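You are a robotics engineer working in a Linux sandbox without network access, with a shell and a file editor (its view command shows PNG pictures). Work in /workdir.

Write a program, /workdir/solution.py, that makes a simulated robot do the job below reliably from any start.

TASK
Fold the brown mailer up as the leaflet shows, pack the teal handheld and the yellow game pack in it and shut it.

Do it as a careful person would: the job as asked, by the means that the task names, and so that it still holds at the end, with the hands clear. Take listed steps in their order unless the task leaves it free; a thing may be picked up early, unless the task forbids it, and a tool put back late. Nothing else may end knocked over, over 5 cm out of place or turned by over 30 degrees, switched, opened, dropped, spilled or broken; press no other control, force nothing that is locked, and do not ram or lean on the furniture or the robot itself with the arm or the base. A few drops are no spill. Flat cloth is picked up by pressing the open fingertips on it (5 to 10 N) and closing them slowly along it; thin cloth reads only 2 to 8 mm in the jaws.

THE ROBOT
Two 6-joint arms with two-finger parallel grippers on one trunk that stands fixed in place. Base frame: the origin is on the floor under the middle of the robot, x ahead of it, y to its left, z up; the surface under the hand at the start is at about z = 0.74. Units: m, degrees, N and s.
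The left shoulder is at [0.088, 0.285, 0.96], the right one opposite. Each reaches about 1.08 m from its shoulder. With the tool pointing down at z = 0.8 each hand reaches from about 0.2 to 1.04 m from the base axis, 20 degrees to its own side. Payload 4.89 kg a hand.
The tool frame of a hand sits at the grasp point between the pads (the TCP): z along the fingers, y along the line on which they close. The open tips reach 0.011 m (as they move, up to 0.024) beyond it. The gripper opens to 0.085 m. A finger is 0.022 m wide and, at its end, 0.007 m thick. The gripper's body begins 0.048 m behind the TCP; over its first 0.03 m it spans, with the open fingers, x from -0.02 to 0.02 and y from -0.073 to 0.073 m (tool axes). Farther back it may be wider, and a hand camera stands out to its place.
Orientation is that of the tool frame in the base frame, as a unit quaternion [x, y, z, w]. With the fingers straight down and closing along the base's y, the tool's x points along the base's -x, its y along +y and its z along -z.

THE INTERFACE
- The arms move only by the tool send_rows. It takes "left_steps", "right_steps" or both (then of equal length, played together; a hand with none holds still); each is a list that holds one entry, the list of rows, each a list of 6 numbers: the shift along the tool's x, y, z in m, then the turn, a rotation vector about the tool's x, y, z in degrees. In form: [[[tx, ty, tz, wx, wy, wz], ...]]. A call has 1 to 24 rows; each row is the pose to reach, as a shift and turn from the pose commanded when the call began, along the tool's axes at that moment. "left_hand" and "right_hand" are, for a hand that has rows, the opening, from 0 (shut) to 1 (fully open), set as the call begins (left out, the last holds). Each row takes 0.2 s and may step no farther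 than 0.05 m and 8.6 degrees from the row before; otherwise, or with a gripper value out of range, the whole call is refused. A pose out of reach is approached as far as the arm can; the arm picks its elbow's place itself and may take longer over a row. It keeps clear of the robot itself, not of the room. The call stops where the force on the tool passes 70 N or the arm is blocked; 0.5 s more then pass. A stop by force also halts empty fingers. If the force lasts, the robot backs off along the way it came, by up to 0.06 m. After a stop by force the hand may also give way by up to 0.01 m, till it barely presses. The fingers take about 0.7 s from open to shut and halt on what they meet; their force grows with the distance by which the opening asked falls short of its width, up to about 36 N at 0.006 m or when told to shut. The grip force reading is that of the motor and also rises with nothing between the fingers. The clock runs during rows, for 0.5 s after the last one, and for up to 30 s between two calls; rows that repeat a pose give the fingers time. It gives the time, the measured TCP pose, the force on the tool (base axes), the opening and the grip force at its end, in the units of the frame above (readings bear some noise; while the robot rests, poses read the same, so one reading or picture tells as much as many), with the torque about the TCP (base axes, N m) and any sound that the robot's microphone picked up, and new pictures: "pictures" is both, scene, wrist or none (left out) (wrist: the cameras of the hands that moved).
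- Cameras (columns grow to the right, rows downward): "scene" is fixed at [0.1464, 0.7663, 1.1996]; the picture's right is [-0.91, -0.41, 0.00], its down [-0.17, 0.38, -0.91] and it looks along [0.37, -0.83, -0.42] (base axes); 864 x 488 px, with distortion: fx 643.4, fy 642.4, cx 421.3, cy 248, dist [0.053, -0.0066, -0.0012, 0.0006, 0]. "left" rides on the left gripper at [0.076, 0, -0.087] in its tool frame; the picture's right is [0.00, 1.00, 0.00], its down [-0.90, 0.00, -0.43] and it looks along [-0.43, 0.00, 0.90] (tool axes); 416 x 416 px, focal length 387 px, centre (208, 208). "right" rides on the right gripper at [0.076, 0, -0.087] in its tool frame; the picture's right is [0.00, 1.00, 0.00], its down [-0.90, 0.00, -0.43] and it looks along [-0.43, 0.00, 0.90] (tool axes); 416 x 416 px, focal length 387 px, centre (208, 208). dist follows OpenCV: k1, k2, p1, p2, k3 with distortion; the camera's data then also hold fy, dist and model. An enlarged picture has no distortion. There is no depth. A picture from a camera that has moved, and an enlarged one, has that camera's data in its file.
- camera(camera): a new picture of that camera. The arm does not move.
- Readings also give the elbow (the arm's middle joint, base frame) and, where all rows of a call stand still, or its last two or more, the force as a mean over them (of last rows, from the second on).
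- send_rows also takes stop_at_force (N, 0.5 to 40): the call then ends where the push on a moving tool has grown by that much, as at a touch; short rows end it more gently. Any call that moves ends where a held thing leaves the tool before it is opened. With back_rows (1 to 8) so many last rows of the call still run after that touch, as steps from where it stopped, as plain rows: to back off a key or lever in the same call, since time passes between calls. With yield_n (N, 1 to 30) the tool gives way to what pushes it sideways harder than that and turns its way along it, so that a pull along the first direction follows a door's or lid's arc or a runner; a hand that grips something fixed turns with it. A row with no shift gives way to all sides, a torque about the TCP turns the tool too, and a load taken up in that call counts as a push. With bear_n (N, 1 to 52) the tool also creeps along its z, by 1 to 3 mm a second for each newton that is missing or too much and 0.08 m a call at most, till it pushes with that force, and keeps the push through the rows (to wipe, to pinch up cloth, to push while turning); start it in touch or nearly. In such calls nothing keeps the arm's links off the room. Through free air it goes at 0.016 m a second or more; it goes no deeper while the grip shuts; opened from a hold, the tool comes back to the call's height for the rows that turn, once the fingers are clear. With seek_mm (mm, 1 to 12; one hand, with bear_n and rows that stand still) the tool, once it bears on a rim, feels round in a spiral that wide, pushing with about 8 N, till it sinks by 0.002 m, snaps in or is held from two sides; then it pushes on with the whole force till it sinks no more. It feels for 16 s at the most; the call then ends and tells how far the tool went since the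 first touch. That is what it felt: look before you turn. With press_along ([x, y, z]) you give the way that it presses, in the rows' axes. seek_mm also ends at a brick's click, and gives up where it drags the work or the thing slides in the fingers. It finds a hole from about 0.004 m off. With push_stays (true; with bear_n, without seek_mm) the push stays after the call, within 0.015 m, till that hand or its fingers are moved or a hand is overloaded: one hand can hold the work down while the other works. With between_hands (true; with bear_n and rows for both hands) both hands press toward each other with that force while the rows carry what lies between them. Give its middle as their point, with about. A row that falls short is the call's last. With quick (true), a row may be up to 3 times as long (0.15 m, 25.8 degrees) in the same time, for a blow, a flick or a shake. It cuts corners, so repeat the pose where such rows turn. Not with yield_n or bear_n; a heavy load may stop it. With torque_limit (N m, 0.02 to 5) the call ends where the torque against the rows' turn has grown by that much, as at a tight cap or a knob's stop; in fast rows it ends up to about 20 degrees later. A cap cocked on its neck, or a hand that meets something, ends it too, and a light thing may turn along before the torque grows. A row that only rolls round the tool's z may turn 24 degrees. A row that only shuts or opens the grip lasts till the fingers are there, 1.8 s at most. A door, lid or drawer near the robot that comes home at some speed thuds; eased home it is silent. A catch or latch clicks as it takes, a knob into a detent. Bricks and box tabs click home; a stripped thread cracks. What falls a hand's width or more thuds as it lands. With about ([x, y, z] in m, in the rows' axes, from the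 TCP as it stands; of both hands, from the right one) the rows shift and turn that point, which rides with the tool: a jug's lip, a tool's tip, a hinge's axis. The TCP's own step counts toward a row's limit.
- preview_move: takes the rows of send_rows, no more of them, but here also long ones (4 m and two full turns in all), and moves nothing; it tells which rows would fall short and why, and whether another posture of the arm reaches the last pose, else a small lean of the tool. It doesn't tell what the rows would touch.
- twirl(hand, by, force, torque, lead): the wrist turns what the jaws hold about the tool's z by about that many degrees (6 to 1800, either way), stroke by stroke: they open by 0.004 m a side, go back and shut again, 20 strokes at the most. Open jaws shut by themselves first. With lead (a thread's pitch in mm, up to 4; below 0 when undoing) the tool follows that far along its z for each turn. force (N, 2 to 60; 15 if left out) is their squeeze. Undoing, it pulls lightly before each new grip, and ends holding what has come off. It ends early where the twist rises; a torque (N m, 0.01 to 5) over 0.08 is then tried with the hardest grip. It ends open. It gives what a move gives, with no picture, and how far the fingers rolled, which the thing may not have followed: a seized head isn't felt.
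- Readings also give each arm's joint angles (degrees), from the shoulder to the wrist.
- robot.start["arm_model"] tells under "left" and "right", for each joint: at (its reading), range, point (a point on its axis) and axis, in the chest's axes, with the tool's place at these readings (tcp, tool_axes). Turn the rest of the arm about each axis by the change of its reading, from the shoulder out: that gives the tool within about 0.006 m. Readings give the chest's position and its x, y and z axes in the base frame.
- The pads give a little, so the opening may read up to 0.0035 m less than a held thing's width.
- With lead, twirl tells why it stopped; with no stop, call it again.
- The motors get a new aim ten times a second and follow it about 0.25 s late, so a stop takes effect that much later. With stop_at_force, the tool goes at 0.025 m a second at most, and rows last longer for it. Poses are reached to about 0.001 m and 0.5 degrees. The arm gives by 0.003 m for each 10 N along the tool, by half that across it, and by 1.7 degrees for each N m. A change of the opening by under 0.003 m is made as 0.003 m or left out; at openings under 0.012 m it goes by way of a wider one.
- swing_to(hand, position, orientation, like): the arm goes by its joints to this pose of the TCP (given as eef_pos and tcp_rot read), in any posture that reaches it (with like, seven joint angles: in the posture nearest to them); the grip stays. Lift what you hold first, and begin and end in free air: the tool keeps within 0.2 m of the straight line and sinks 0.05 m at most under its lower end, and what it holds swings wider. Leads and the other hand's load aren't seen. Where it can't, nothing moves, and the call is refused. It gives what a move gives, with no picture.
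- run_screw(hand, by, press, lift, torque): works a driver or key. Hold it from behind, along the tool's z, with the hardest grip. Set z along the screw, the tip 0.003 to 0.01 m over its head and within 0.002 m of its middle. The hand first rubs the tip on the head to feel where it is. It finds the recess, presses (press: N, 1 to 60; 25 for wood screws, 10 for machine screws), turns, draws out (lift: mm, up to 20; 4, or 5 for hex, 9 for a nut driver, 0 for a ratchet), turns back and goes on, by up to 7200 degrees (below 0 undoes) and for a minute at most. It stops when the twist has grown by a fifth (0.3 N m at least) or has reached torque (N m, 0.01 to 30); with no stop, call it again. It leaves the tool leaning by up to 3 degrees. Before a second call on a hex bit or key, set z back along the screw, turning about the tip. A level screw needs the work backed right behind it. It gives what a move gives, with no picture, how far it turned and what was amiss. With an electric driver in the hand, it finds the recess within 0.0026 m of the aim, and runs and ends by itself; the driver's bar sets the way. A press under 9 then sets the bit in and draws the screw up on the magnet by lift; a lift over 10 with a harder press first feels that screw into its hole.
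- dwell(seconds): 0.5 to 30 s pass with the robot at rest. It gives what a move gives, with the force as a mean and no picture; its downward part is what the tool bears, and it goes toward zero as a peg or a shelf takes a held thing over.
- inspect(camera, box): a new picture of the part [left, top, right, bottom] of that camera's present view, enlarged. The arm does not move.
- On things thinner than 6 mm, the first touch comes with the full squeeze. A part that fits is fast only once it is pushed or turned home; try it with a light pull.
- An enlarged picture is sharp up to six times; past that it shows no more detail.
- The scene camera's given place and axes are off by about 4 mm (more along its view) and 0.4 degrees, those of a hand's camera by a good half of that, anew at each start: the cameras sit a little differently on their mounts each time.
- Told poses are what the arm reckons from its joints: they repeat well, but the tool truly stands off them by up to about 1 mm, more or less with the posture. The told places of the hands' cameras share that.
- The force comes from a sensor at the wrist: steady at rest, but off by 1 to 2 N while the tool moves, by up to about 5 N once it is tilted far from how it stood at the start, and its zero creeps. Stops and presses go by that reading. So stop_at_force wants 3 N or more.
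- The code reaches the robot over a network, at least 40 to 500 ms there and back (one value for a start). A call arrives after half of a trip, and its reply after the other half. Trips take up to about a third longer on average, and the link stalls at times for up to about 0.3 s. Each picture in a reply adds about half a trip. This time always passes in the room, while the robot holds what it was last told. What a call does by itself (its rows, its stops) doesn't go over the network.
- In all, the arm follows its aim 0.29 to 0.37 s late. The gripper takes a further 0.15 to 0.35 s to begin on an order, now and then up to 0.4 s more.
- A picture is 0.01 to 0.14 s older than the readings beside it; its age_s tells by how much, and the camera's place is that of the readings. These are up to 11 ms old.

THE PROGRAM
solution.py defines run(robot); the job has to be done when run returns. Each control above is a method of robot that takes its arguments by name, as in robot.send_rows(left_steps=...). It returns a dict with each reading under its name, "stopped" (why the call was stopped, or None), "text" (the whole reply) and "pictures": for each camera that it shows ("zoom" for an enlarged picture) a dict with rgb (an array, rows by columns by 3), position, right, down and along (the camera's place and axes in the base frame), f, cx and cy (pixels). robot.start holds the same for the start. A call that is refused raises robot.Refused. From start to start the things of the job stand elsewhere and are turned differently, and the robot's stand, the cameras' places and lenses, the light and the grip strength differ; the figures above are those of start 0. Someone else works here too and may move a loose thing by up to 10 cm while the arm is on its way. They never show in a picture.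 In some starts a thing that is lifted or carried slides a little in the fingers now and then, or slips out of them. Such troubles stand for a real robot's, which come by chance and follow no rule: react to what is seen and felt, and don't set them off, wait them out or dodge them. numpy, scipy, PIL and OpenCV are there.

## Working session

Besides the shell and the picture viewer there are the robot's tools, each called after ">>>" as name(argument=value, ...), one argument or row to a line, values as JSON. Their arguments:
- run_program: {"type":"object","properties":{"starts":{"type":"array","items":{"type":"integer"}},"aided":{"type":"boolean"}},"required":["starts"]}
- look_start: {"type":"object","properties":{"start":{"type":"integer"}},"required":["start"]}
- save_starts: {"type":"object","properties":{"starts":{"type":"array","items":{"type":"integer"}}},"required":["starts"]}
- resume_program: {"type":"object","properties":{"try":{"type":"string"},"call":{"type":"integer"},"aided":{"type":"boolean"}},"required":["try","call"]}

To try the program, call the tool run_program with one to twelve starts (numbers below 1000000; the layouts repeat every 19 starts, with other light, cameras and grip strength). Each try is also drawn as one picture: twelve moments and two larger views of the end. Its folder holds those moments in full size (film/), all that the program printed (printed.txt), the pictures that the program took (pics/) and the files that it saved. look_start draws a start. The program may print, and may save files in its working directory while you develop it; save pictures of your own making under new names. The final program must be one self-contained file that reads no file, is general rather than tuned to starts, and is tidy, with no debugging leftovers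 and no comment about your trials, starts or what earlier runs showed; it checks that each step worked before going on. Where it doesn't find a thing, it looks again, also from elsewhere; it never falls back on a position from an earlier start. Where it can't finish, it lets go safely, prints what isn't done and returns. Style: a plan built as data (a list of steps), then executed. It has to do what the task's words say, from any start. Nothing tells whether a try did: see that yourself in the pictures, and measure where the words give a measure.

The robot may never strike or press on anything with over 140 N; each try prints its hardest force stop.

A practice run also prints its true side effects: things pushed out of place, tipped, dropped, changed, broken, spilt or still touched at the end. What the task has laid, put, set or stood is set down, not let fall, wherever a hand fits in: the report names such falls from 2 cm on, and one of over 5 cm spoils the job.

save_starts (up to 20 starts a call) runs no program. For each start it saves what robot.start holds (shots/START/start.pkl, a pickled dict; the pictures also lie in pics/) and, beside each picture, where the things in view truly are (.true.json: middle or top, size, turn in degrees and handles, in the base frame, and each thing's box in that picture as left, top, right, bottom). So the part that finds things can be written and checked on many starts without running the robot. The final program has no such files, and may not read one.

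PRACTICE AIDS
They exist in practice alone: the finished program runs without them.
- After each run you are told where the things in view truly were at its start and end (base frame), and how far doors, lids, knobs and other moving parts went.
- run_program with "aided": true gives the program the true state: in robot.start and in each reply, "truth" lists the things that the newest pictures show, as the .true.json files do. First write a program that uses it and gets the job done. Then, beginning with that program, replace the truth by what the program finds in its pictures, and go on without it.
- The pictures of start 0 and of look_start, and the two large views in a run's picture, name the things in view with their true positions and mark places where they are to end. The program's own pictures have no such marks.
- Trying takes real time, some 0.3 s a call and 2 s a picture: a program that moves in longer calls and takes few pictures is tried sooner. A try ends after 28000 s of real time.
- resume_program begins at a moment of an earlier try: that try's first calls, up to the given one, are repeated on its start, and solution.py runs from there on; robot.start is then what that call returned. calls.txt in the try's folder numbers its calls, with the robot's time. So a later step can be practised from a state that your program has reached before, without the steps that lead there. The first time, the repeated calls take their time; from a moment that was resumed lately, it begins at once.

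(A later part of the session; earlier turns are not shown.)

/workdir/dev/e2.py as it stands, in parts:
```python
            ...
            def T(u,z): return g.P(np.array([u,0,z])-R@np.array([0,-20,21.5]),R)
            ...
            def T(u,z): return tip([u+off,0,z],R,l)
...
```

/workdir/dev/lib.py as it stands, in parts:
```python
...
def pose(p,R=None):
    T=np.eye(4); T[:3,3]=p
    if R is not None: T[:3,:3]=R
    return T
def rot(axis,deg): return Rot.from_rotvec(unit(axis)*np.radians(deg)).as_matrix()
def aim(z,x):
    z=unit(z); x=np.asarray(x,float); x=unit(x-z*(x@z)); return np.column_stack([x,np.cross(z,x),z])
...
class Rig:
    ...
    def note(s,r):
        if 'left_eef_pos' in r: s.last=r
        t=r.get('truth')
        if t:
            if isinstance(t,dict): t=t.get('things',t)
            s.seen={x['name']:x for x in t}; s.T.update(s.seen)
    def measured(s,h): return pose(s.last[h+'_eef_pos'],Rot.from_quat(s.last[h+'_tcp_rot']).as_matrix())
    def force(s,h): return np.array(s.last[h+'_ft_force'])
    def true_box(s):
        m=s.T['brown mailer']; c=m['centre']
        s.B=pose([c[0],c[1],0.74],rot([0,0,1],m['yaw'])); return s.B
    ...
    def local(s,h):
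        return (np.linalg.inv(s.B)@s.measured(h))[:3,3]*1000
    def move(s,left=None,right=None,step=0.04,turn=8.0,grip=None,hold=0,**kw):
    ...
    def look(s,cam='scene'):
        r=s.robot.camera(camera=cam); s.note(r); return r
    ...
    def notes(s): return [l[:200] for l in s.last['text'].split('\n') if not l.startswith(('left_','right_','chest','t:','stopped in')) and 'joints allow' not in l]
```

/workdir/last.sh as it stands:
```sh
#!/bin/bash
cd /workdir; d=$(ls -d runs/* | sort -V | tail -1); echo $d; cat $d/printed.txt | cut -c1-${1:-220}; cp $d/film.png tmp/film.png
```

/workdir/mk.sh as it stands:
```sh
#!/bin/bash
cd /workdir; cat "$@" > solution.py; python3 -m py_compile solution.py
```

>>> run_program(
  starts=[7],
  aided=true,
)

```text
start 7: the program ran to its end; ended at 66 s after 54 calls; force stops 0; side effects: return box is still touched; picture: runs/007_start7/film.png
truly, at the start (base frame, m): brown mailer middle [0.386, 0.003, 0.741], turned -97.0 degrees; teal handheld middle [0.615, -0.2, 0.749], turned 21.0 degrees; brown mailer inside top [0.39, 0.002, 0.743], turned -97.0 degrees; yellow game pack middle [0.522, 0.257, 0.748], turned -34.0 degrees; brown mailer right lid wing middle [0.543, -0.123, 0.741], turned to 0.0 degrees (shut 90.0, open 0.0); brown mailer left lid wing middle [0.568, 0.088, 0.741], turned to 0.0 degrees (shut 90.0, open 0.0); brown mailer right back ear middle [0.456, -0.124, 0.741], turned to 0.0 degrees (shut 90.0, open 0.0); brown mailer left back ear middle [0.484, 0.109, 0.741], turned to 0.0 degrees (shut 90.0, open 0.0); brown mailer right inner wall middle [0.363, -0.187, 0.741], turned to 0.0 degrees (shut 90.0, open 0.0); brown mailer right wall top middle [0.367, -0.155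, 0.741], turned to 0.0 degrees (shut 90.0, open 0.0); brown mailer right outer wall middle [0.371, -0.122, 0.741], turned to -0.0 degrees (shut 90.0, open 0.0); brown mailer lid middle [0.555, -0.018, 0.741], turned to -0.0 degrees (shut 90.0, open 0.0); brown mailer left inner wall middle [0.408, 0.192, 0.741], turned to 0.0 degrees (shut 90.0, open 0.0); brown mailer back wall middle [0.471, -0.008, 0.741], turned to -0.0 degrees (shut 90.0, open 0.0); brown mailer left wall top middle [0.405, 0.16, 0.741], turned to 0.0 degrees (shut 90.0, open 0.0); yellow cloth middle [0.64, -0.414, 0.756], its own corners [[0.615, -0.345, 0.741], [0.564, -0.428, 0.741], [0.694, -0.533, 0.741], [0.734, -0.355, 0.741]], 34% lying open
truly, at the end (base frame, m): brown mailer middle [0.386, 0.003, 0.741], turned -97.0 degrees; teal handheld middle [0.615, -0.2, 0.749], turned 21.0 degrees; yellow game pack middle [0.522, 0.257, 0.748], turned -34.0 degrees; brown mailer right inner wall middle [0.363, -0.187, 0.742], turned to 0.7 degrees (shut 90.0, open 0.0); brown mailer right wall top middle [0.367, -0.154, 0.742], turned to 0.5 degrees (shut 90.0, open 0.0); brown mailer right outer wall middle [0.371, -0.122, 0.742], turned to 0.0 degrees (shut 90.0, open 0.0); brown mailer back wall middle [0.472, -0.008, 0.741], turned to 0.0 degrees (shut 90.0, open 0.0); brown mailer front wall middle [0.301, 0.013, 0.742], turned to 0.0 degrees (shut 90.0, open 0.0); brown mailer left back ear middle [0.484, 0.109, 0.742], turned to 0.0 degrees (shut 90.0, open 0.0); brown mailer left front ear middle [0.316, 0.129, 0.742], turned to 0.0 degrees (shut 90.0, open 0.0); brown mailer right back ear middle [0.456, -0.124, 0.742], turned to 0.0 degrees (shut 90.0, open 0.0); brown mailer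 right front ear middle [0.288, -0.104, 0.742], turned to 0.0 degrees (shut 90.0, open 0.0); brown mailer left inner wall middle [0.409, 0.192, 0.742], turned to -0.0 degrees (shut 90.0, open 0.0); brown mailer lid middle [0.555, -0.018, 0.742], turned to -0.0 degrees (shut 90.0, open 0.0); brown mailer left lid wing middle [0.569, 0.087, 0.741], turned to 0.0 degrees (shut 90.0, open 0.0); brown mailer right lid wing middle [0.543, -0.123, 0.742], turned to -0.0 degrees (shut 90.0, open 0.0)
truly, parts that move: brown mailer right lid wing turns from 90 (shut) to 0 (open) degrees: 0 at the start, 0 to 0 on the way, -0 at the end; brown mailer left lid wing turns from 90 (shut) to 0 (open) degrees: 0 at the start, 0 to 0 on the way, 0 at the end; brown mailer right back ear turns from 90 (shut) to 0 (open) degrees: 0 at the start, 0 to 0 on the way, 0 at the end; brown mailer left back ear turns from 90 (shut) to 0 (open) degrees: 0 at the start, 0 to 0 on the way, 0 at the end; brown mailer right inner wall turns from 90 (shut) to 0 (open) degrees: 0 at the start, 0 to 8.3 on the way, 0.7 at the end; brown mailer right wall top turns from 90 (shut) to 0 (open) degrees: 0 at the start, 0 to 8.3 on the way, 0.5 at the end; brown mailer right outer wall turns from 90 (shut) to 0 (open) degrees: -0 at the start, -0 to 2.4 on the way, 0 at the end; brown mailer lid turns from 90 (shut) to 0 (open) degrees: -0 at the start, -0 to -0 on the way, -0 at the end
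outer above [229.5  -0.7  25.9] [-0.2 -0.1  0.5] 0.0 
z1 [229.7  -0.   25. ] [-0.3 -0.   0.7] 0.0 
z0 [229.6  -0.5  24. ] [-0.5 -0.3  1.1] 0.0 
z-1 [229.6  -0.7  23.5] [0.  0.  1.7] 0.0 
u220 [227.9   0.2  23.7] [-0.   0.3  0.4] 0.0 
u219 [227.    0.1  23.6] [-0.2 -0.1  0.1] 0.0 
u218 [225.8  -0.1  23.5] [1.1 0.  2. ] 0.0 
u217 [225.1  -0.3  23.5] [0.7 0.1 0.5] 0.0 
u216 [224.7  -0.3  23.4] [4.2 0.6 2.6] 0.0 
up1 [224.8  -0.4  24.7] [3.7 1.2 0. ] 0.0 
up3 [224.6  -0.2  26.6] [ 5.8  0.7 -0.3] 0.0 
up6 [224.3  -0.4  29.7] [5.7 1.3 0. ] 0.0 
up10 [223.8  -0.4  33.9] [6.  0.7 0.3] 0.0 
up16 [222.6  -0.5  40.1] [5.2 1.  0.3] 0.0 
 | bw=0 fw=0 lbe=0 liw=-0 llw=0 low=0 l=-0 rbe=0 rfe=0 riw=5 rlw=-0 row=2 rwt=6 | [0.386, 0.003, 0.741] -97.0 0
side above [232.7  -0.7  26.1] [-0.3  0.3  0.5] 0.0 
z1 [232.9  -0.   24.9] [-0.2  0.3  0.6] 0.0 
z0 [232.9  -0.2  24. ] [-0.3 -0.1  0.9] 0.0 
z-1 [232.9  -0.4  23.5] [-0.2  0.5  1.9] 0.0 
u220 [230.9  -0.8  23.6] [0.2 0.3 0.8] 0.0 
u219 [230.3  -0.   23.5] [0.4 0.2 3.1] 0.0 
u218 [230.2  -0.2  23.6] [3.2 0.7 0.5] 0.0 
u217 [230.1  -0.3  23.6] [6.3 0.7 0.7] 0.0 
u216 [230.   -0.3  23.7] [9.5 0.3 1.1] 0.0 
up1 [229.9  -0.1  24.4] [9.6 0.7 0.6] 0.0 
up3 [229.8  -0.1  26.1] [9.  0.3 0.4] 0.0 
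up6 [229.5  -0.3  30. ] [ 8.8 -0.   0.6] 0.0 
up10 [229.2  -0.3  33.6] [ 8.9 -0.4  0.1] 0.0 
up16 [227.6  -0.1  39.8] [ 8.8 -0.5  1.2] 0.0 
 | bw=0 fw=0 lbe=0 lfe=0 liw=-0 llw=0 low=0 l=-0 rbe=0 rfe=0 riw=8 row=0 rwt=8 | [0.386, 0.003, 0.741] -97.0 0
pad above [204.2  -0.   25.7] [-0.5  0.4  0.6] 0.0401 
z1 [204.5   0.2  24.7] [-0.7 -0.4  2.2] 0.0401 
z0 [204.5   0.1  24.7] [-0.8  0.3  3.3] 0.0401 
z-1 [204.5   0.1  24.6] [-0.5 -0.2  6.1] 0.0401 
u220 [203.4   0.2  24.3] [ 3.6 -1.1  6.7] 0.0403 
u219 [203.    0.2  24.3] [ 4.4 -1.1  6.7] 0.0408 
u218 [201.8   0.5  24.3] [ 4.6 -1.3  6.9] 0.0408 
u217 [201.4   0.1  24.1] [4.4 0.9 6.7] 0.0408 
u216 [200.5   0.2  24.1] [ 6.8 -1.4  7.2] 0.0408 
up1 [200.5   0.1  24.3] [6.  2.5 1. ] 0.0408 
up3 [200.6   0.2  26.6] [ 5.5 -0.   0.4] 0.0408 
up6 [200.5   0.4  29.8] [ 5.2  1.7 -0.1] 0.0408 
up10 [199.8   0.2  33.3] [7.1 1.1 0.1] 0.0408 
up16 [198.7   0.2  39.1] [7.5 0.4 0.6] 0.0413 
 | bw=0 fw=0 lbe=0 liw=-0 llw=0 l=-0 rbe=0 rfe=0 riw=6 rlw=-0 row=2 rwt=6 tf=0 | [0.386, 0.003, 0.741] -97.0 0
```

```bash
cd /workdir; ./last.sh | head -26
```

```text
runs/007_start7
outer above [229.5  -0.7  25.9] [-0.2 -0.1  0.5] 0.0 
z1 [229.7  -0.   25. ] [-0.3 -0.   0.7] 0.0 
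z0 [229.6  -0.5  24. ] [-0.5 -0.3  1.1] 0.0 
z-1 [229.6  -0.7  23.5] [0.  0.  1.7] 0.0 
u220 [227.9   0.2  23.7] [-0.   0.3  0.4] 0.0 
u219 [227.    0.1  23.6] [-0.2 -0.1  0.1] 0.0 
u218 [225.8  -0.1  23.5] [1.1 0.  2. ] 0.0 
u217 [225.1  -0.3  23.5] [0.7 0.1 0.5] 0.0 
u216 [224.7  -0.3  23.4] [4.2 0.6 2.6] 0.0 
up1 [224.8  -0.4  24.7] [3.7 1.2 0. ] 0.0 
up3 [224.6  -0.2  26.6] [ 5.8  0.7 -0.3] 0.0 
up6 [224.3  -0.4  29.7] [5.7 1.3 0. ] 0.0 
up10 [223.8  -0.4  33.9] [6.  0.7 0.3] 0.0 
up16 [222.6  -0.5  40.1] [5.2 1.  0.3] 0.0 
 | bw=0 fw=0 lbe=0 liw=-0 llw=0 low=0 l=-0 rbe=0 rfe=0 riw=5 rlw=-0 row=2 rwt=6 | [0.386, 0.003, 0.741] -97.0 0
side above [232.7  -0.7  26.1] [-0.3  0.3  0.5] 0.0 
z1 [232.9  -0.   24.9] [-0.2  0.3  0.6] 0.0 
z0 [232.9  -0.2  24. ] [-0.3 -0.1  0.9] 0.0 
z-1 [232.9  -0.4  23.5] [-0.2  0.5  1.9] 0.0 
u220 [230.9  -0.8  23.6] [0.2 0.3 0.8] 0.0 
u219 [230.3  -0.   23.5] [0.4 0.2 3.1] 0.0 
u218 [230.2  -0.2  23.6] [3.2 0.7 0.5] 0.0 
u217 [230.1  -0.3  23.6] [6.3 0.7 0.7] 0.0 
u216 [230.   -0.3  23.7] [9.5 0.3 1.1] 0.0 
up1 [229.9  -0.1  24.4] [9.6 0.7 0.6] 0.0 
```

```bash
cd /workdir; cat > dev/e4.py <<'E'
def run(robot):
    g=Rig(robot); g.true_box()
    D=aim([0,0,-1],[0,-1,0])
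    def tip(p,R,l=24): return g.P(np.array(p,float)-R[:,2]*l,R)
    L=rot([0,1,0],-35)@D
    V=-56.4; H=58.8
    g.move(left=tip([-60,35,60],L),right=tip([50,-135,60],D),grip={'left':0,'right':0},hold=2)
    g.move(left=tip([-60,35,9],L),right=tip([50,-135,6],D))
    down=list(map(float,g.cmd['left'][:3,:3].T@[0,0,-1]))
    g.move(left=g.cmd['left'],hold=3,bear_n=25,push_stays=True,press_along=down)
    def st(tag):
        g.look('right'); a=g.seen.get('brown mailer front wall',{}).get('now')
        print(tag,'t',g.last['t'],g.local('right'),g.B[:3,:3].T@g.force('right'),'fw',a,g.seen.get('brown mailer',{}).get('tilt'),g.notes() or '')
    def F(v,z): return tip([50,v-11,z],D)
    c=lambda a:np.cos(np.radians(a)); s=lambda a:np.sin(np.radians(a))
    g.move(right=F(-119,-0.7),step=0.003)
    g.move(right=F(V-H+2,-0.7),step=0.002); st('touch')
    g.move(right=[F(V-(H-2)*c(a),H*s(a)-0.7-a/10) for a in range(3,46,3)]); st('45')
    def P(a):
        if a<=90: return F(V-H*c(a)-1.5,25)
        r=42; return F(V-r*c(a)-1.5*s(a),1.5+r*s(a)-1.5*c(a))
    prev=45
    for a in (60,90,110,130,150,170):
        g.move(right=[P(b) for b in range(prev,a+1,5)],hold=2); st(f'at {a}')
        g.move(right=[P(b) for b in range(a,44,-10)]+[F(-125,25)]); st('free')
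        robot.dwell(seconds=4); st('later')
        g.move(right=F(-125,5)); g.move(right=[F(-110,5),P(45)],step=0.01)
E
./mk.sh dev/lib.py dev/e4.py
```

```text
(no output)
```

>>> run_program(
  starts=[4],
  aided=true,
)

```text
start 4: the program ran to its end; ended at 98 s after 57 calls; force stops 0; side effects: return box is still touched; picture: runs/008_start4/film.png
truly, at the start (base frame, m): brown mailer middle [0.49, 0.09, 0.741], turned -96.0 degrees; teal handheld middle [0.609, -0.185, 0.749], turned 32.0 degrees; brown mailer inside top [0.494, 0.09, 0.743], turned -96.0 degrees; yellow game pack middle [0.657, 0.272, 0.748], turned -140.0 degrees; yellow cloth middle [0.69, -0.363, 0.756], its own corners [[0.665, -0.295, 0.741], [0.614, -0.378, 0.741], [0.744, -0.483, 0.741], [0.784, -0.305, 0.741]], 34% lying open; brown mailer right lid wing middle [0.649, -0.034, 0.741], turned to 0.0 degrees (shut 90.0, open 0.0); brown mailer right back ear middle [0.561, -0.036, 0.741], turned to 0.0 degrees (shut 90.0, open 0.0); brown mailer right inner wall middle [0.469, -0.1, 0.741], turned to 0.0 degrees (shut 90.0, open 0.0); mailer leaflet middle [0.927, -0.043, 0.873], turned -97.0 degrees; brown mailer right wall top middle [0.473, -0.068, 0.741], turned to 0.0 degrees (shut 90.0, open 0.0); brown mailer left inner wall middle [0.51, 0.279, 0.741], turned to 0.0 degrees (shut 90.0, open 0.0); brown mailer right outer wall middle [0.476, -0.035, 0.741], turned to -0.0 degrees (shut 90.0, open 0.0); brown mailer left wall top middle [0.507, 0.247, 0.741], turned to 0.0 degrees (shut 90.0, open 0.0); brown mailer left back ear middle [0.586, 0.198, 0.741], turned to 0.0 degrees (shut 90.0, open 0.0); brown mailer left lid wing middle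 [0.671, 0.177, 0.741], turned to 0.0 degrees (shut 90.0, open 0.0); brown mailer left outer wall middle [0.503, 0.215, 0.741], turned to -0.0 degrees (shut 90.0, open 0.0)
truly, at the end (base frame, m): brown mailer middle [0.491, 0.09, 0.741], turned -96.0 degrees; teal handheld middle [0.609, -0.185, 0.749], turned 32.0 degrees; brown mailer inside top [0.495, 0.09, 0.743], turned -96.0 degrees; yellow game pack middle [0.657, 0.272, 0.748], turned -140.0 degrees; brown mailer left outer wall middle [0.504, 0.215, 0.742], turned to 0.1 degrees (shut 90.0, open 0.0); brown mailer left back ear middle [0.587, 0.198, 0.742], turned to 0.1 degrees (shut 90.0, open 0.0); brown mailer front wall middle [0.405, 0.099, 0.742], turned to 0.7 degrees (shut 90.0, open 0.0); brown mailer right front ear middle [0.394, -0.018, 0.742], turned to -0.0 degrees (shut 90.0, open 0.0); brown mailer back wall middle [0.576, 0.081, 0.741], turned to 0.0 degrees (shut 90.0, open 0.0); brown mailer left wall top middle [0.507, 0.247, 0.742], turned to -0.0 degrees (shut 90.0, open 0.0); brown mailer left inner wall middle [0.511, 0.28, 0.742], turned to -0.0 degrees (shut 90.0, open 0.0); brown mailer left front ear middle [0.419, 0.216, 0.742], turned to 0.0 degrees (shut 90.0, open 0.0); brown mailer left lid wing middle [0.672, 0.178, 0.742], turned to 0.0 degrees (shut 90.0, open 0.0); brown mailer right outer wall middle [0.477, -0.035, 0.742], turned to 0.0 degrees (shut 90.0, open 0.0); brown mailer lid middle [0.66, 0.072, 0.742], turned to -0.0 degrees (shut 90.0, open 0.0); brown mailer right wall top middle [0.474, -0.068, 0.742], turned to -0.0 degrees (shut 90.0, open 0.0)
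truly, parts that move: brown mailer right lid wing turns from 90 (shut) to 0 (open) degrees: 0 at the start, 0 to 0 on the way, 0 at the end; brown mailer right back ear turns from 90 (shut) to 0 (open) degrees: 0 at the start, 0 to 0 on the way, -0 at the end; brown mailer right inner wall turns from 90 (shut) to 0 (open) degrees: 0 at the start, 0 to 0 on the way, 0 at the end; brown mailer right wall top turns from 90 (shut) to 0 (open) degrees: 0 at the start, 0 to 0 on the way, -0 at the end; brown mailer left inner wall turns from 90 (shut) to 0 (open) degrees: 0 at the start, 0 to 0 on the way, -0 at the end; brown mailer right outer wall turns from 90 (shut) to 0 (open) degrees: -0 at the start, -0 to -0 on the way, 0 at the end; brown mailer left wall top turns from 90 (shut) to 0 (open) degrees: 0 at the start, 0 to 0 on the way, -0 at the end; brown mailer left back ear turns from 90 (shut) to 0 (open) degrees: 0 at the start, 0 to 0.1 on the way, 0.1 at the end
touch t 8.9 [  50.2 -126.8   23.9] [ 0.1 -6.9  3.3] fw -0.0 0 
45 t 12.6 [  51.  -108.1   60.5] [ 0.4 -0.7  0.1] fw 0.8 0 
at 60 t 14.6 [ 50.4 -99.2  49.6] [ 0.4 -1.5  0.4] fw 0.8 0 
free t 16.0 [  50.6 -136.8   48.8] [-0.1  0.3 -0.6] fw 0.8 0 
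later t 16.0 [  50.6 -136.8   48.8] [-0.1  0.3 -0.6] fw 0.8 0 
at 90 t 26.4 [ 50.3 -69.6  49.2] [-0.5 -1.5  0.3] fw 0.8 0 
free t 28.4 [  50.6 -135.8   49. ] [ 1.2 -0.5 -0.6] fw 0.8 0 
later t 28.4 [  50.6 -135.8   49. ] [ 1.2 -0.5 -0.6] fw 0.8 0 
at 110 t 39.7 [ 50.4 -55.1  66.2] [ 0.4 -1.3  0.1] fw 0.8 0 
free t 42.1 [  50.8 -136.9   49. ] [-0.  -0.6 -0.6] fw 0.8 0 
later t 42.1 [  50.8 -136.9   49. ] [-0.  -0.6 -0.6] fw 0.8 0 
at 130 t 54.1 [ 50.6 -42.3  59.1] [ 0.2 -0.8 -0.4] fw 0.7 0 
free t 56.8 [  50.5 -136.5   49.2] [ 0.8 -1.   0.1] fw 0.7 0 
later t 56.8 [  50.5 -136.5   49.2] [ 0.8 -1.   0.1] fw 0.7 0 
at 150 t 69.6 [ 50.  -32.4  48.3] [ 0.4 -0.7 -0.2] fw 0.7 0 
free t 72.8 [  50.8 -136.3   49.5] [-0.2 -0.6 -0.1] fw 0.7 0 
later t 72.8 [  50.8 -136.3   49.5] [-0.2 -0.6 -0.1] fw 0.7 0 
at 170 t 87.1 [ 50.9 -26.6  34.6] [ 0.2  0.2 -0.8] fw 0.7 0 
free t 90.7 [  50.3 -136.4   49.3] [ 0.3 -0.3  0.1] fw 0.7 0 
later t 90.7 [  50.3 -136.4   49.3] [ 0.3 -0.3  0.1] fw 0.7 0
```

```bash
cd /workdir; python3 - <<'E'
s=open('dev/e4.py').read()
s=s.replace("""    g.move(right=F(V-H+2,-0.7),step=0.002); st('touch')
    g.move(right=[F(V-(H-2)*c(a),H*s(a)-0.7-a/10) for a in range(3,46,3)]); st('45')
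""","""    g.move(right=F(V-H+2,-0.7),step=0.002); st('touch')
    along=list(map(float,g.cmd['right'][:3,:3].T@g.B[:3,1]))
    for a0 in (0,15,30):
        g.move(right=[F(V-(H-2)*c(a),H*s(a)-0.7) for a in range(a0+3,a0+16,3)],bear_n=6,press_along=along); st(f'{a0+15}')
    print(g.last['text'])
    g.move(right=g.cmd['right']@pose([0.003,0,0])); g.cmd['right']=g.measured('right'); st('sync')
""")
s=s.replace("robot.dwell(seconds=4)","g.note(robot.dwell(seconds=4))")
open('dev/e4.py','w').write(s)
E
./mk.sh dev/lib.py dev/e4.py
```

```text
(no output)
```

>>> run_program(
  starts=[4],
  aided=true,
)

```text
start 4: the program ran to its end; ended at 101 s after 63 calls; force stops 0; side effects: return box is still touched; picture: runs/009_start4/film.png
truly, at the start (base frame, m): brown mailer middle [0.49, 0.09, 0.741], turned -96.0 degrees; teal handheld middle [0.609, -0.185, 0.749], turned 32.0 degrees; brown mailer inside top [0.494, 0.09, 0.743], turned -96.0 degrees; yellow game pack middle [0.657, 0.272, 0.748], turned -140.0 degrees; yellow cloth middle [0.69, -0.363, 0.756], its own corners [[0.665, -0.295, 0.741], [0.614, -0.378, 0.741], [0.744, -0.483, 0.741], [0.784, -0.305, 0.741]], 34% lying open; brown mailer right lid wing middle [0.649, -0.034, 0.741], turned to 0.0 degrees (shut 90.0, open 0.0); brown mailer right back ear middle [0.561, -0.036, 0.741], turned to 0.0 degrees (shut 90.0, open 0.0); brown mailer right inner wall middle [0.469, -0.1, 0.741], turned to 0.0 degrees (shut 90.0, open 0.0); mailer leaflet middle [0.927, -0.043, 0.873], turned -97.0 degrees; brown mailer right wall top middle [0.473, -0.068, 0.741], turned to 0.0 degrees (shut 90.0, open 0.0); brown mailer left inner wall middle [0.51, 0.279, 0.741], turned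 to 0.0 degrees (shut 90.0, open 0.0); brown mailer right outer wall middle [0.476, -0.035, 0.741], turned to -0.0 degrees (shut 90.0, open 0.0); brown mailer left wall top middle [0.507, 0.247, 0.741], turned to 0.0 degrees (shut 90.0, open 0.0); brown mailer left back ear middle [0.586, 0.198, 0.741], turned to 0.0 degrees (shut 90.0, open 0.0); brown mailer left lid wing middle [0.671, 0.177, 0.741], turned to 0.0 degrees (shut 90.0, open 0.0); brown mailer left outer wall middle [0.503, 0.215, 0.741], turned to -0.0 degrees (shut 90.0, open 0.0)
truly, at the end (base frame, m): brown mailer middle [0.491, 0.09, 0.741], turned -96.0 degrees; teal handheld middle [0.609, -0.185, 0.749], turned 32.0 degrees; brown mailer inside top [0.495, 0.09, 0.743], turned -96.0 degrees; yellow game pack middle [0.657, 0.272, 0.748], turned -140.0 degrees; brown mailer left outer wall middle [0.504, 0.215, 0.742], turned to 0.1 degrees (shut 90.0, open 0.0); brown mailer left back ear middle [0.587, 0.198, 0.742], turned to 0.1 degrees (shut 90.0, open 0.0); brown mailer front wall middle [0.405, 0.099, 0.742], turned to 0.6 degrees (shut 90.0, open 0.0); brown mailer right front ear middle [0.394, -0.018, 0.742], turned to -0.0 degrees (shut 90.0, open 0.0); brown mailer back wall middle [0.576, 0.081, 0.741], turned to 0.0 degrees (shut 90.0, open 0.0); brown mailer left wall top middle [0.507, 0.247, 0.742], turned to -0.0 degrees (shut 90.0, open 0.0); brown mailer left inner wall middle [0.511, 0.28, 0.742], turned to -0.0 degrees (shut 90.0, open 0.0); brown mailer left front ear middle [0.419, 0.216, 0.742], turned to 0.0 degrees (shut 90.0, open 0.0); brown mailer left lid wing middle [0.672, 0.178, 0.742], turned to 0.0 degrees (shut 90.0, open 0.0); brown mailer right outer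 wall middle [0.477, -0.035, 0.742], turned to -0.0 degrees (shut 90.0, open 0.0); brown mailer lid middle [0.66, 0.072, 0.742], turned to -0.0 degrees (shut 90.0, open 0.0); brown mailer right wall top middle [0.474, -0.068, 0.742], turned to -0.0 degrees (shut 90.0, open 0.0)
truly, parts that move: brown mailer right lid wing turns from 90 (shut) to 0 (open) degrees: 0 at the start, 0 to 0 on the way, 0 at the end; brown mailer right back ear turns from 90 (shut) to 0 (open) degrees: 0 at the start, 0 to 0 on the way, -0 at the end; brown mailer right inner wall turns from 90 (shut) to 0 (open) degrees: 0 at the start, 0 to 0 on the way, 0 at the end; brown mailer right wall top turns from 90 (shut) to 0 (open) degrees: 0 at the start, 0 to 0 on the way, -0 at the end; brown mailer left inner wall turns from 90 (shut) to 0 (open) degrees: 0 at the start, 0 to 0 on the way, -0 at the end; brown mailer right outer wall turns from 90 (shut) to 0 (open) degrees: -0 at the start, -0 to -0 on the way, -0 at the end; brown mailer left wall top turns from 90 (shut) to 0 (open) degrees: 0 at the start, 0 to 0 on the way, -0 at the end; brown mailer left back ear turns from 90 (shut) to 0 (open) degrees: 0 at the start, 0 to 0.1 on the way, 0.1 at the end
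touch t 8.9 [  50.2 -126.8   23.9] [ 0.1 -6.9  3.3] fw -0.0 0 
15 t 10.6 [  50.5 -122.9   38.6] [ 0.1 -0.5  0.3] fw 0.7 0 
30 t 12.4 [  50.3 -110.6   52.7] [ 0.6 -0.  -0.6] fw 0.7 0 
45 t 14.2 [ 50.8 -93.5  65. ] [ 0.5 -1.2 -0.4] fw 0.7 0 
t: 14.2
left_eef_pos: [0.5325, 0.1596, 0.7634]
left_tcp_rot: [0.05, 0.951, -0.304, -0.014]
left_ft_force: [-4.6, -0.8, 24.2]
left_still pressing with: 25
left_wrist_torque: [-0.04, 0.13, -0.01]
left_finger_gap: 0.0
left_grip_force: 19.4
left_joint angles: [-1.6, 30.9, 0.0, 124.2, 149.9, 54.9, -9.2]
left_elbow: [0.2779, 0.4189, 1.325]
right_eef_pos: [0.3917, 0.0493, 0.805]
right_tcp_rot: [0.051, 0.999, 0.0, 0.0]
right_ft_force: [-1.2, -0.4, -0.4]
right_wrist_torque: [0.05, -0.17, 0.01]
right_finger_gap: 0.0
right_grip_force: 19.1
right_joint angles: [41.3, 27.5, 0.0, 110.4, 137.8, 90.0, 47.2]
right_elbow: [0.2029, -0.2861, 1.337]
right joints allow a turn about the tool's z of: [120.0, -220.0]
chest position: [-0.0005, -0.0002, 0.9599]
chest axes: [[1.0, 0.0, 0.0005], [0.0, 1.0, 0.0001], [-0.0005, -0.0001, 1.0]]
sync t 15.1 [ 50.8 -96.5  64.7] [ 0.6 -0.3  0. ] fw 0.7 0 
at 60 t 17.1 [ 49.7 -98.4  49.8] [ 0.4 -0.8  0. ] fw 0.7 0 
free t 18.6 [  49.8 -135.9   49.2] [ 0.3 -0.5  0. ] fw 0.7 0 
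later t 23.3 [  49.8 -135.7   49.3] [-0.1 -0.2  0.1] fw 0.6 0 
at 90 t 29.0 [ 49.5 -69.   49.5] [ 1.  -0.9  0. ] fw 0.6 0 
free t 31.0 [  49.6 -135.5   49.3] [-0.  -0.8 -0.6] fw 0.6 0 
later t 35.6 [  49.7 -135.8   49.4] [-0.1 -0.3 -0.8] fw 0.6 0 
at 110 t 42.2 [ 49.9 -54.3  65.7] [ 0.7 -0.4  0.2] fw 0.6 0 
free t 44.5 [  50.  -136.    49.8] [ 1.2 -0.7 -0.6] fw 0.6 0 
later t 49.2 [  50.  -135.9   49.8] [ 0.7 -0.5 -0.8] fw 0.6 0 
at 130 t 56.6 [ 49.9 -42.   58.9] [-0.1 -1.1  0.4] fw 0.6 0 
free t 59.4 [  49.4 -135.8   49.4] [0.1 0.4 0.6] fw 0.6 0 
later t 64.0 [  49.4 -136.2   49.6] [0.2 0.6 0.4] fw 0.6 0 
at 150 t 72.1 [ 49.9 -32.3  48.6] [ 1.  -0.9 -0.2] fw 0.6 0 
free t 75.3 [  49.4 -135.8   49.2] [0.5 0.1 0. ] fw 0.6 0 
later t 80.0 [  49.4 -136.1   49.4] [0.1 0.1 0.4] fw 0.6 0 
at 170 t 89.6 [ 49.8 -26.1  35.1] [ 0.1 -0.7 -0.4] fw 0.6 0 
free t 93.2 [  49.7 -136.7   49.3] [ 0.5  0.4 -0.6] fw 0.6 0 
later t 97.8 [  49.7 -136.7   49.4] [ 0.3  0.5 -0.2] fw 0.6 0
```

```bash
cd /workdir; ./last.sh | head -6
```

```text
runs/009_start4
touch t 8.9 [  50.2 -126.8   23.9] [ 0.1 -6.9  3.3] fw -0.0 0 
15 t 10.6 [  50.5 -122.9   38.6] [ 0.1 -0.5  0.3] fw 0.7 0 
30 t 12.4 [  50.3 -110.6   52.7] [ 0.6 -0.  -0.6] fw 0.7 0 
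45 t 14.2 [ 50.8 -93.5  65. ] [ 0.5 -1.2 -0.4] fw 0.7 0 
t: 14.2
```

```bash
cd /workdir; cat > dev/e5.py <<'E'
def run(robot):
    g=Rig(robot); g.true_box()
    D=aim([0,0,-1],[0,-1,0])
    def tip(p,R,l=24): return g.P(np.array(p,float)-R[:,2]*l,R)
    L=rot([0,1,0],-35)@D
    V=-56.4; H=58.8
    g.move(left=tip([-60,35,60],L),right=tip([50,-135,60],D),grip={'left':0,'right':0},hold=2)
    g.move(left=tip([-60,35,9],L))
    down=list(map(float,g.cmd['left'][:3,:3].T@[0,0,-1]))
    g.move(left=g.cmd['left'],hold=3,bear_n=25,push_stays=True,press_along=down)
    def st(tag,look=True):
        a=None
        if look: g.look('right'); a=g.seen.get('brown mailer front wall',{}).get('now')
        print(tag,g.local('right'),g.B[:3,:3].T@g.force('right'),'fw',a,g.notes() or '')
    D2=D@rot([0,0,1],-90)
    for name,R,c in [('flat',D,[0,0,24]),('x45',rot([0,1,0],45)@D2,[-11,0,24]),('x20',rot([0,1,0],20)@D2,[-11,0,24]),('y20',rot([0,1,0],20)@D,[0,-7,24]),('y45',rot([0,1,0],45)@D,[0,-7,24]),('y60',rot([0,1,0],60)@D,[0,-7,24])]:
        c=np.array(c,float); c=min([c,c*[-1,-1,1]],key=lambda q:(R@q)[2])
        g.move(right=g.P(np.array([190,-120,20])-R@c,R))
        for z in (3,0,-1.5,-3):
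            g.move(right=g.P(np.array([190,-120,z])-R@c,R),step=0.005)
            M=np.linalg.inv(g.B)@g.measured('right')
            print(name,z,'corner z %.2f'%(M[2,3]*1000+(M[:3,:3]@c)[2]),'fz %.1f'%g.force('right')[2],end=' | ')
        print()
        g.move(right=g.P(np.array([190,-120,30])-R@c,R))
    c=lambda a:np.cos(np.radians(a)); s=lambda a:np.sin(np.radians(a))
    for name,R,op,q in [('outer',D2,0,[0,7,24]),('pad',rot([1,0,0],8)@D2,40,[0,20,21.7])]:
        q=np.array(q,float)
        if name=='outer': q=max([q,q*[1,-1,1]],key=lambda q:(R@q)[1])
        else: q=min([q,q*[1,-1,1]],key=lambda q:(R@q)[1])
        def F(v,z): return g.P(np.array([50,v,z])-R@q,R)
        z0=-0.7 if name=='outer' else 0.5
        g.move(right=F(-125,40),grip={'right':op},hold=3)
        g.move(right=F(-119,z0),step=0.005); st(name)
        g.move(right=F(V-H+3,z0),step=0.002); st('touch')
        for a in (2,4,7,10,15,20,30,40):
            g.move(right=F(V-(H-3)*c(a),H*s(a)+z0),step=0.003); st(a)
        g.move(right=F(-135,40))
E
./mk.sh dev/lib.py dev/e5.py
```

```text
(no output)
```

>>> run_program(
  starts=[4],
  aided=true,
)

```text
start 4: the program ran to its end; ended at 86 s after 83 calls; force stops 0; side effects: return box is still touched; picture: runs/010_start4/film.png
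truly, at the start (base frame, m): brown mailer middle [0.49, 0.09, 0.741], turned -96.0 degrees; teal handheld middle [0.609, -0.185, 0.749], turned 32.0 degrees; brown mailer inside top [0.494, 0.09, 0.743], turned -96.0 degrees; yellow game pack middle [0.657, 0.272, 0.748], turned -140.0 degrees; yellow cloth middle [0.69, -0.363, 0.756], its own corners [[0.665, -0.295, 0.741], [0.614, -0.378, 0.741], [0.744, -0.483, 0.741], [0.784, -0.305, 0.741]], 34% lying open; brown mailer right lid wing middle [0.649, -0.034, 0.741], turned to 0.0 degrees (shut 90.0, open 0.0); brown mailer right back ear middle [0.561, -0.036, 0.741], turned to 0.0 degrees (shut 90.0, open 0.0); brown mailer right inner wall middle [0.469, -0.1, 0.741], turned to 0.0 degrees (shut 90.0, open 0.0); mailer leaflet middle [0.927, -0.043, 0.873], turned -97.0 degrees; brown mailer right wall top middle [0.473, -0.068, 0.741], turned to 0.0 degrees (shut 90.0, open 0.0); brown mailer left inner wall middle [0.51, 0.279, 0.741], turned to 0.0 degrees (shut 90.0, open 0.0); brown mailer right outer wall middle [0.476, -0.035, 0.741], turned to -0.0 degrees (shut 90.0, open 0.0); brown mailer left wall top middle [0.507, 0.247, 0.741], turned to 0.0 degrees (shut 90.0, open 0.0); brown mailer left back ear middle [0.586, 0.198, 0.741], turned to 0.0 degrees (shut 90.0, open 0.0); brown mailer left lid wing middle [0.671, 0.177, 0.741], turned to 0.0 degrees (shut 90.0, open 0.0); brown mailer left outer wall middle [0.503, 0.215, 0.741], turned to -0.0 degrees (shut 90.0, open 0.0)
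truly, at the end (base frame, m): brown mailer middle [0.491, 0.09, 0.741], turned -96.0 degrees; teal handheld middle [0.609, -0.185, 0.749], turned 32.0 degrees; brown mailer inside top [0.495, 0.089, 0.743], turned -96.0 degrees; yellow game pack middle [0.657, 0.272, 0.748], turned -140.0 degrees; brown mailer left outer wall middle [0.504, 0.214, 0.742], turned to 0.1 degrees (shut 90.0, open 0.0); brown mailer left back ear middle [0.587, 0.198, 0.742], turned to 0.1 degrees (shut 90.0, open 0.0); brown mailer front wall middle [0.406, 0.098, 0.742], turned to 0.7 degrees (shut 90.0, open 0.0); brown mailer back wall middle [0.577, 0.081, 0.742], turned to 0.0 degrees (shut 90.0, open 0.0); brown mailer left wall top middle [0.507, 0.247, 0.742], turned to -0.0 degrees (shut 90.0, open 0.0); brown mailer right front ear middle [0.395, -0.019, 0.742], turned to -0.0 degrees (shut 90.0, open 0.0); brown mailer left inner wall middle [0.511, 0.279, 0.742], turned to -0.0 degrees (shut 90.0, open 0.0); brown mailer left front ear middle [0.419, 0.215, 0.742], turned to 0.0 degrees (shut 90.0, open 0.0); brown mailer left lid wing middle [0.672, 0.178, 0.742], turned to 0.0 degrees (shut 90.0, open 0.0); brown mailer right outer wall middle [0.479, -0.035, 0.742], turned to -0.0 degrees (shut 90.0, open 0.0); brown mailer lid middle [0.661, 0.072, 0.742], turned to -0.0 degrees (shut 90.0, open 0.0); brown mailer right wall top middle [0.475, -0.068, 0.742], turned to -0.0 degrees (shut 90.0, open 0.0)
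truly, parts that move: brown mailer right lid wing turns from 90 (shut) to 0 (open) degrees: 0 at the start, 0 to 0 on the way, 0 at the end; brown mailer right back ear turns from 90 (shut) to 0 (open) degrees: 0 at the start, 0 to 0 on the way, 0 at the end; brown mailer right inner wall turns from 90 (shut) to 0 (open) degrees: 0 at the start, 0 to 0 on the way, -0 at the end; brown mailer right wall top turns from 90 (shut) to 0 (open) degrees: 0 at the start, 0 to 0 on the way, -0 at the end; brown mailer left inner wall turns from 90 (shut) to 0 (open) degrees: 0 at the start, 0 to 0 on the way, -0 at the end; brown mailer right outer wall turns from 90 (shut) to 0 (open) degrees: -0 at the start, -0 to -0 on the way, -0 at the end; brown mailer left wall top turns from 90 (shut) to 0 (open) degrees: 0 at the start, 0 to 0 on the way, -0 at the end; brown mailer left back ear turns from 90 (shut) to 0 (open) degrees: 0 at the start, 0 to 0.1 on the way, 0.1 at the end
 x45 0 corner z -0.01 fz 0.0 | x45 -1.5 corner z -0.11 fz 3.1 | x45 -3 corner z -0.17 fz 9.1 | 
x20 3 corner z 2.78 fz -0.3 | x20 0 corner z -0.22 fz 0.6 | x20 -1.5 corner z -0.22 fz 2.8 | x20 -3 corner z -0.33 fz 8.4 | 
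y20 3 corner z 3.25 fz -0.4 | y20 0 corner z 0.05 fz -0.5 | y20 -1.5 corner z -1.05 fz 0.3 | y20 -3 corner z -1.05 fz 4.0 | 
y45 3 corner z 3.05 fz 0.5 | y45 0 corner z -0.25 fz 0.3 | y45 -1.5 corner z -1.45 fz 0.5 | y45 -3 corner z -1.73 fz 6.1 | 
SHORT right (np.float64(0.0063475041870992), np.float64(0.15984159472980342)) ["right hand out of reach, approached as far as the arm can: row 4 (row 4: the arm would meet the robot's body; short by 0.006 m and 0.0 degrees)"]
y60 3 corner z 9.32 fz 1.1 | SHORT right (np.float64(0.009344396312565896), np.float64(0.15984159472980275)) ["right hand out of reach, approached as far as the arm can: row 1 (row 1: the arm would meet the robot's body; short by 0.005 m and 0.0 degrees)"]
y60 0 corner z 9.32 fz 1.1 | SHORT right (np.float64(0.010843486937642475), np.float64(0.15984159472980275)) ["right hand out of reach, approached as far as the arm can: row 1 (row 1: the arm would meet the robot's body; short by 0.004 m and 0.0 degrees)"]
y60 -1.5 corner z 9.32 fz 1.3 | SHORT right (np.float64(0.012342798527374107), np.float64(0.15984159472980275)) ["right hand out of reach, approached as far as the arm can: row 1 (row 1: the arm would meet the robot's body; short by 0.004 m and 0.0 degrees)"]
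y60 -3 corner z 9.32 fz 1.2 | 
outer [  49.6 -126.2   23.9] [-0.2 -0.9  2.1] fw -0.0 
touch [  49.8 -121.1   24.1] [ 1.  -5.7  3.7] fw -0.0 
2 [  50.1 -120.6   24.5] [ 0.9 -5.1  0.2] fw 0.4 
4 [  50.5 -120.5   26.8] [ 1.6 -2.4 -1.3] fw 2.6 
7 [  50.8 -119.7   29.3] [ 0.6 -4.2 -1.9] fw 4.9 
10 [  49.9 -118.7   33.1] [ 0.1 -0.5  0.6] fw 0.5 
15 [  50.3 -117.4   38.3] [ 0.1 -0.2 -0.8] fw 0.5 
20 [  49.8 -116.3   42.8] [ 1.1 -1.  -0.9] fw 0.5 
30 [  50.2 -111.7   52.9] [ 0.2 -0.3 -0.1] fw 0.5 
40 [  50.1 -106.1   60.6] [ 0.7 -1.1  0. ] fw 0.5 
pad [  50.3 -102.5   25.8] [-0.7 -1.8  2.7] fw 0.5 
touch [ 49.6 -96.6  25.5] [-2.4 -5.2  3.1] fw 0.4 
2 [ 49.7 -96.2  25.9] [-0.6 -5.5  0.1] fw 0.8 
4 [ 49.6 -96.2  27.9] [-0.3 -3.7 -0.9] fw 2.6 
7 [ 49.7 -94.9  32. ] [-0.7 -1.2 -0.6] fw 0.7 
10 [ 50.  -94.5  35. ] [-0.7 -1.9  0.6] fw 0.7 
15 [ 49.9 -93.9  39.7] [-0.1 -0.6  0.3] fw 0.7 
20 [ 49.7 -92.3  44.5] [-0.6 -1.4  0.3] fw 0.7 
30 [ 50.1 -87.5  53.9] [ 0.3 -0.9  0.4] fw 0.7 
40 [ 50.4 -82.3  62.9] [-0.3 -0.7  1.1] fw 0.7
```

```bash
cd /workdir; cat > dev/e4.py <<'E'
def run(robot):
    g=Rig(robot); g.true_box()
    D=aim([0,0,-1],[0,-1,0])
    def tip(p,R,l=24): return g.P(np.array(p,float)-R[:,2]*l,R)
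    L=rot([0,1,0],-35)@D
    V=-56.4; H=58.8
    g.move(left=tip([-60,35,60],L),right=tip([50,-135,60],D),grip={'left':0,'right':0},hold=2)
    g.move(left=tip([-60,35,9],L),right=tip([50,-135,6],D))
    down=list(map(float,g.cmd['left'][:3,:3].T@[0,0,-1]))
    g.move(left=g.cmd['left'],hold=4,bear_n=40,push_stays=True,press_along=down)
    def st(tag):
        g.look('right'); a=g.seen.get('brown mailer front wall',{}).get('now')
        print(tag,'t',g.last['t'],g.local('right'),g.B[:3,:3].T@g.force('right'),'fw',a,g.seen.get('brown mailer',{}).get('tilt'),g.notes() or '')
    def F(v,z): return tip([50,v-11,z],D)
    c=lambda a:np.cos(np.radians(a)); s=lambda a:np.sin(np.radians(a))
    g.move(right=F(-119,-1),step=0.003)
    g.move(right=F(V-H+5,-1),step=0.002); st('touch')
    for a in (5,10,15,20,30,40):
        g.move(right=F(V-(H-5)*c(a),H*s(a)-0.7),step=0.003); st(a)
    def P(a):
        if a<=90: return F(V-H*c(a)-1.5,25)
        r=42; return F(V-r*c(a)-1.5*s(a),1.5+r*s(a)-1.5*c(a))
    prev=45
    for a in (60,90,110,130,150,170):
        g.move(right=[P(b) for b in range(prev,a+1,5)],hold=2); st(f'at {a}')
        g.move(right=[P(b) for b in range(a,44,-10)]+[F(-125,25)]); st('free')
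        g.note(robot.dwell(seconds=4)); st('later')
        g.move(right=F(-125,5)); g.move(right=[F(-110,5),P(45)],step=0.01)
E
./mk.sh dev/lib.py dev/e4.py
```

```text
(no output)
```

>>> run_program(
  starts=[4],
  aided=true,
)

```text
start 4: the program ran to its end; ended at 104 s after 67 calls; force stops 0; side effects: return box is still touched; picture: runs/011_start4/film.png
truly, at the start (base frame, m): brown mailer middle [0.49, 0.09, 0.741], turned -96.0 degrees; teal handheld middle [0.609, -0.185, 0.749], turned 32.0 degrees; brown mailer inside top [0.494, 0.09, 0.743], turned -96.0 degrees; yellow game pack middle [0.657, 0.272, 0.748], turned -140.0 degrees; yellow cloth middle [0.69, -0.363, 0.756], its own corners [[0.665, -0.295, 0.741], [0.614, -0.378, 0.741], [0.744, -0.483, 0.741], [0.784, -0.305, 0.741]], 34% lying open; brown mailer right lid wing middle [0.649, -0.034, 0.741], turned to 0.0 degrees (shut 90.0, open 0.0); brown mailer right back ear middle [0.561, -0.036, 0.741], turned to 0.0 degrees (shut 90.0, open 0.0); brown mailer right inner wall middle [0.469, -0.1, 0.741], turned to 0.0 degrees (shut 90.0, open 0.0); mailer leaflet middle [0.927, -0.043, 0.873], turned -97.0 degrees; brown mailer right wall top middle [0.473, -0.068, 0.741], turned to 0.0 degrees (shut 90.0, open 0.0); brown mailer left inner wall middle [0.51, 0.279, 0.741], turned to 0.0 degrees (shut 90.0, open 0.0); brown mailer right outer wall middle [0.476, -0.035, 0.741], turned to -0.0 degrees (shut 90.0, open 0.0); brown mailer left wall top middle [0.507, 0.247, 0.741], turned to 0.0 degrees (shut 90.0, open 0.0); brown mailer left back ear middle [0.586, 0.198, 0.741], turned to 0.0 degrees (shut 90.0, open 0.0); brown mailer left lid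 wing middle [0.671, 0.177, 0.741], turned to 0.0 degrees (shut 90.0, open 0.0); brown mailer left outer wall middle [0.503, 0.215, 0.741], turned to -0.0 degrees (shut 90.0, open 0.0)
truly, at the end (base frame, m): brown mailer middle [0.492, 0.09, 0.741], turned -96.0 degrees; teal handheld middle [0.609, -0.185, 0.749], turned 32.0 degrees; brown mailer inside top [0.496, 0.09, 0.743], turned -96.0 degrees; yellow game pack middle [0.657, 0.272, 0.748], turned -140.0 degrees; brown mailer left outer wall middle [0.504, 0.215, 0.742], turned to 0.1 degrees (shut 90.0, open 0.0); brown mailer left back ear middle [0.588, 0.198, 0.742], turned to 0.1 degrees (shut 90.0, open 0.0); brown mailer front wall middle [0.406, 0.099, 0.742], turned to -0.0 degrees (shut 90.0, open 0.0); brown mailer right front ear middle [0.396, -0.018, 0.742], turned to -0.0 degrees (shut 90.0, open 0.0); brown mailer back wall middle [0.578, 0.081, 0.741], turned to 0.1 degrees (shut 90.0, open 0.0); brown mailer left wall top middle [0.508, 0.248, 0.742], turned to -0.0 degrees (shut 90.0, open 0.0); brown mailer left inner wall middle [0.511, 0.28, 0.742], turned to -0.0 degrees (shut 90.0, open 0.0); brown mailer left front ear middle [0.419, 0.215, 0.742], turned to 0.0 degrees (shut 90.0, open 0.0); brown mailer left lid wing middle [0.673, 0.178, 0.742], turned to 0.0 degrees (shut 90.0, open 0.0); brown mailer right outer wall middle [0.479, -0.035, 0.742], turned to -0.0 degrees (shut 90.0, open 0.0); brown mailer lid middle [0.661, 0.073, 0.742], turned to -0.0 degrees (shut 90.0, open 0.0); brown mailer right wall top middle [0.476, -0.068, 0.742], turned to -0.0 degrees (shut 90.0, open 0.0)
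truly, parts that move: brown mailer right lid wing turns from 90 (shut) to 0 (open) degrees: 0 at the start, 0 to 0 on the way, 0 at the end; brown mailer right back ear turns from 90 (shut) to 0 (open) degrees: 0 at the start, 0 to 0 on the way, 0 at the end; brown mailer right inner wall turns from 90 (shut) to 0 (open) degrees: 0 at the start, 0 to 0 on the way, 0 at the end; brown mailer right wall top turns from 90 (shut) to 0 (open) degrees: 0 at the start, 0 to 0 on the way, -0 at the end; brown mailer left inner wall turns from 90 (shut) to 0 (open) degrees: 0 at the start, 0 to 0 on the way, -0 at the end; brown mailer right outer wall turns from 90 (shut) to 0 (open) degrees: -0 at the start, -0 to -0 on the way, -0 at the end; brown mailer left wall top turns from 90 (shut) to 0 (open) degrees: 0 at the start, 0 to 0 on the way, -0 at the end; brown mailer left back ear turns from 90 (shut) to 0 (open) degrees: 0 at the start, 0 to 0.1 on the way, 0.1 at the end
touch t 9.5 [  50.8 -126.1   23.9] [  0.2 -12.6   4.4] fw 0.0 0 
5 t 10.6 [  51.3 -125.1   26.7] [  3.2 -10.2  -0.6] fw 2.8 0 
10 t 11.8 [  51.1 -123.9   32.7] [ 4.1 -8.8 -1.8] fw 8.1 0 
15 t 13.0 [  50.5 -119.8   38.8] [-0.1 -0.9  0. ] fw -0.0 0 
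20 t 14.2 [  50.3 -118.9   43.4] [-0.  -0.7 -0.6] fw -0.0 0 
30 t 15.8 [  50.5 -114.4   52.6] [ 0.9 -0.3 -0.2] fw -0.0 0 
40 t 17.3 [  50.8 -109.4   60.9] [ 0.6 -1.3 -0.8] fw -0.0 0 
at 60 t 19.3 [ 50.5 -99.3  49.7] [ 0.5 -0.6 -0.3] fw -0.0 0 
free t 20.7 [  51.  -136.6   48.9] [ 0.2 -0.6  0.4] fw -0.0 0 
later t 25.3 [  50.5 -136.7   49.5] [ 0.1 -0.4  0.2] fw -0.0 0 
at 90 t 31.2 [ 50.5 -69.4  49.1] [ 0.5 -0.2  0.6] fw -0.0 0 
free t 34.1 [  50.  -135.3   48.9] [0.6 0.2 0. ] fw -0.0 0 
later t 38.7 [  50.3 -135.8   49.2] [0.3 0.6 0. ] fw -0.0 0 
at 110 t 45.5 [ 50.3 -54.2  65.5] [ 0.2 -0.7  0.1] fw -0.0 0 
free t 47.8 [  49.9 -136.    49.2] [0.4 0.5 0. ] fw -0.0 0 
later t 52.5 [  50.5 -135.8   49.1] [0.5 0.3 0. ] fw -0.0 0 
at 130 t 59.8 [ 50.2 -42.   59. ] [ 0.  -1.   0.3] fw -0.0 0 
free t 62.6 [  49.9 -135.5   48.7] [ 0.9 -1.  -0.3] fw -0.0 0 
later t 67.3 [  50.1 -135.6   49. ] [ 0.6 -0.7  0. ] fw -0.0 0 
at 150 t 75.4 [ 50.  -31.6  48.1] [-0.5 -0.9  0.6] fw -0.0 0 
free t 78.6 [  50.5 -136.3   48.9] [ 0.6 -0.4  0.4] fw -0.0 0 
later t 83.3 [  50.2 -135.7   49.4] [-0.  -0.6  0.4] fw -0.0 0 
at 170 t 92.9 [ 50.5 -26.3  34.1] [ 0.2 -0.7 -1. ] fw -0.0 0 
free t 96.5 [  50.2 -136.2   48.9] [-0.7  0.1 -0.6] fw -0.0 0 
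later t 101.1 [  50.1 -136.2   48.9] [-0.4  0.5 -0.2] fw -0.0 0
```

```bash
cd /workdir; ./last.sh | head -3
```

```text
runs/011_start4
touch t 9.5 [  50.8 -126.1   23.9] [  0.2 -12.6   4.4] fw 0.0 0 
5 t 10.6 [  51.3 -125.1   26.7] [  3.2 -10.2  -0.6] fw 2.8 0 
```

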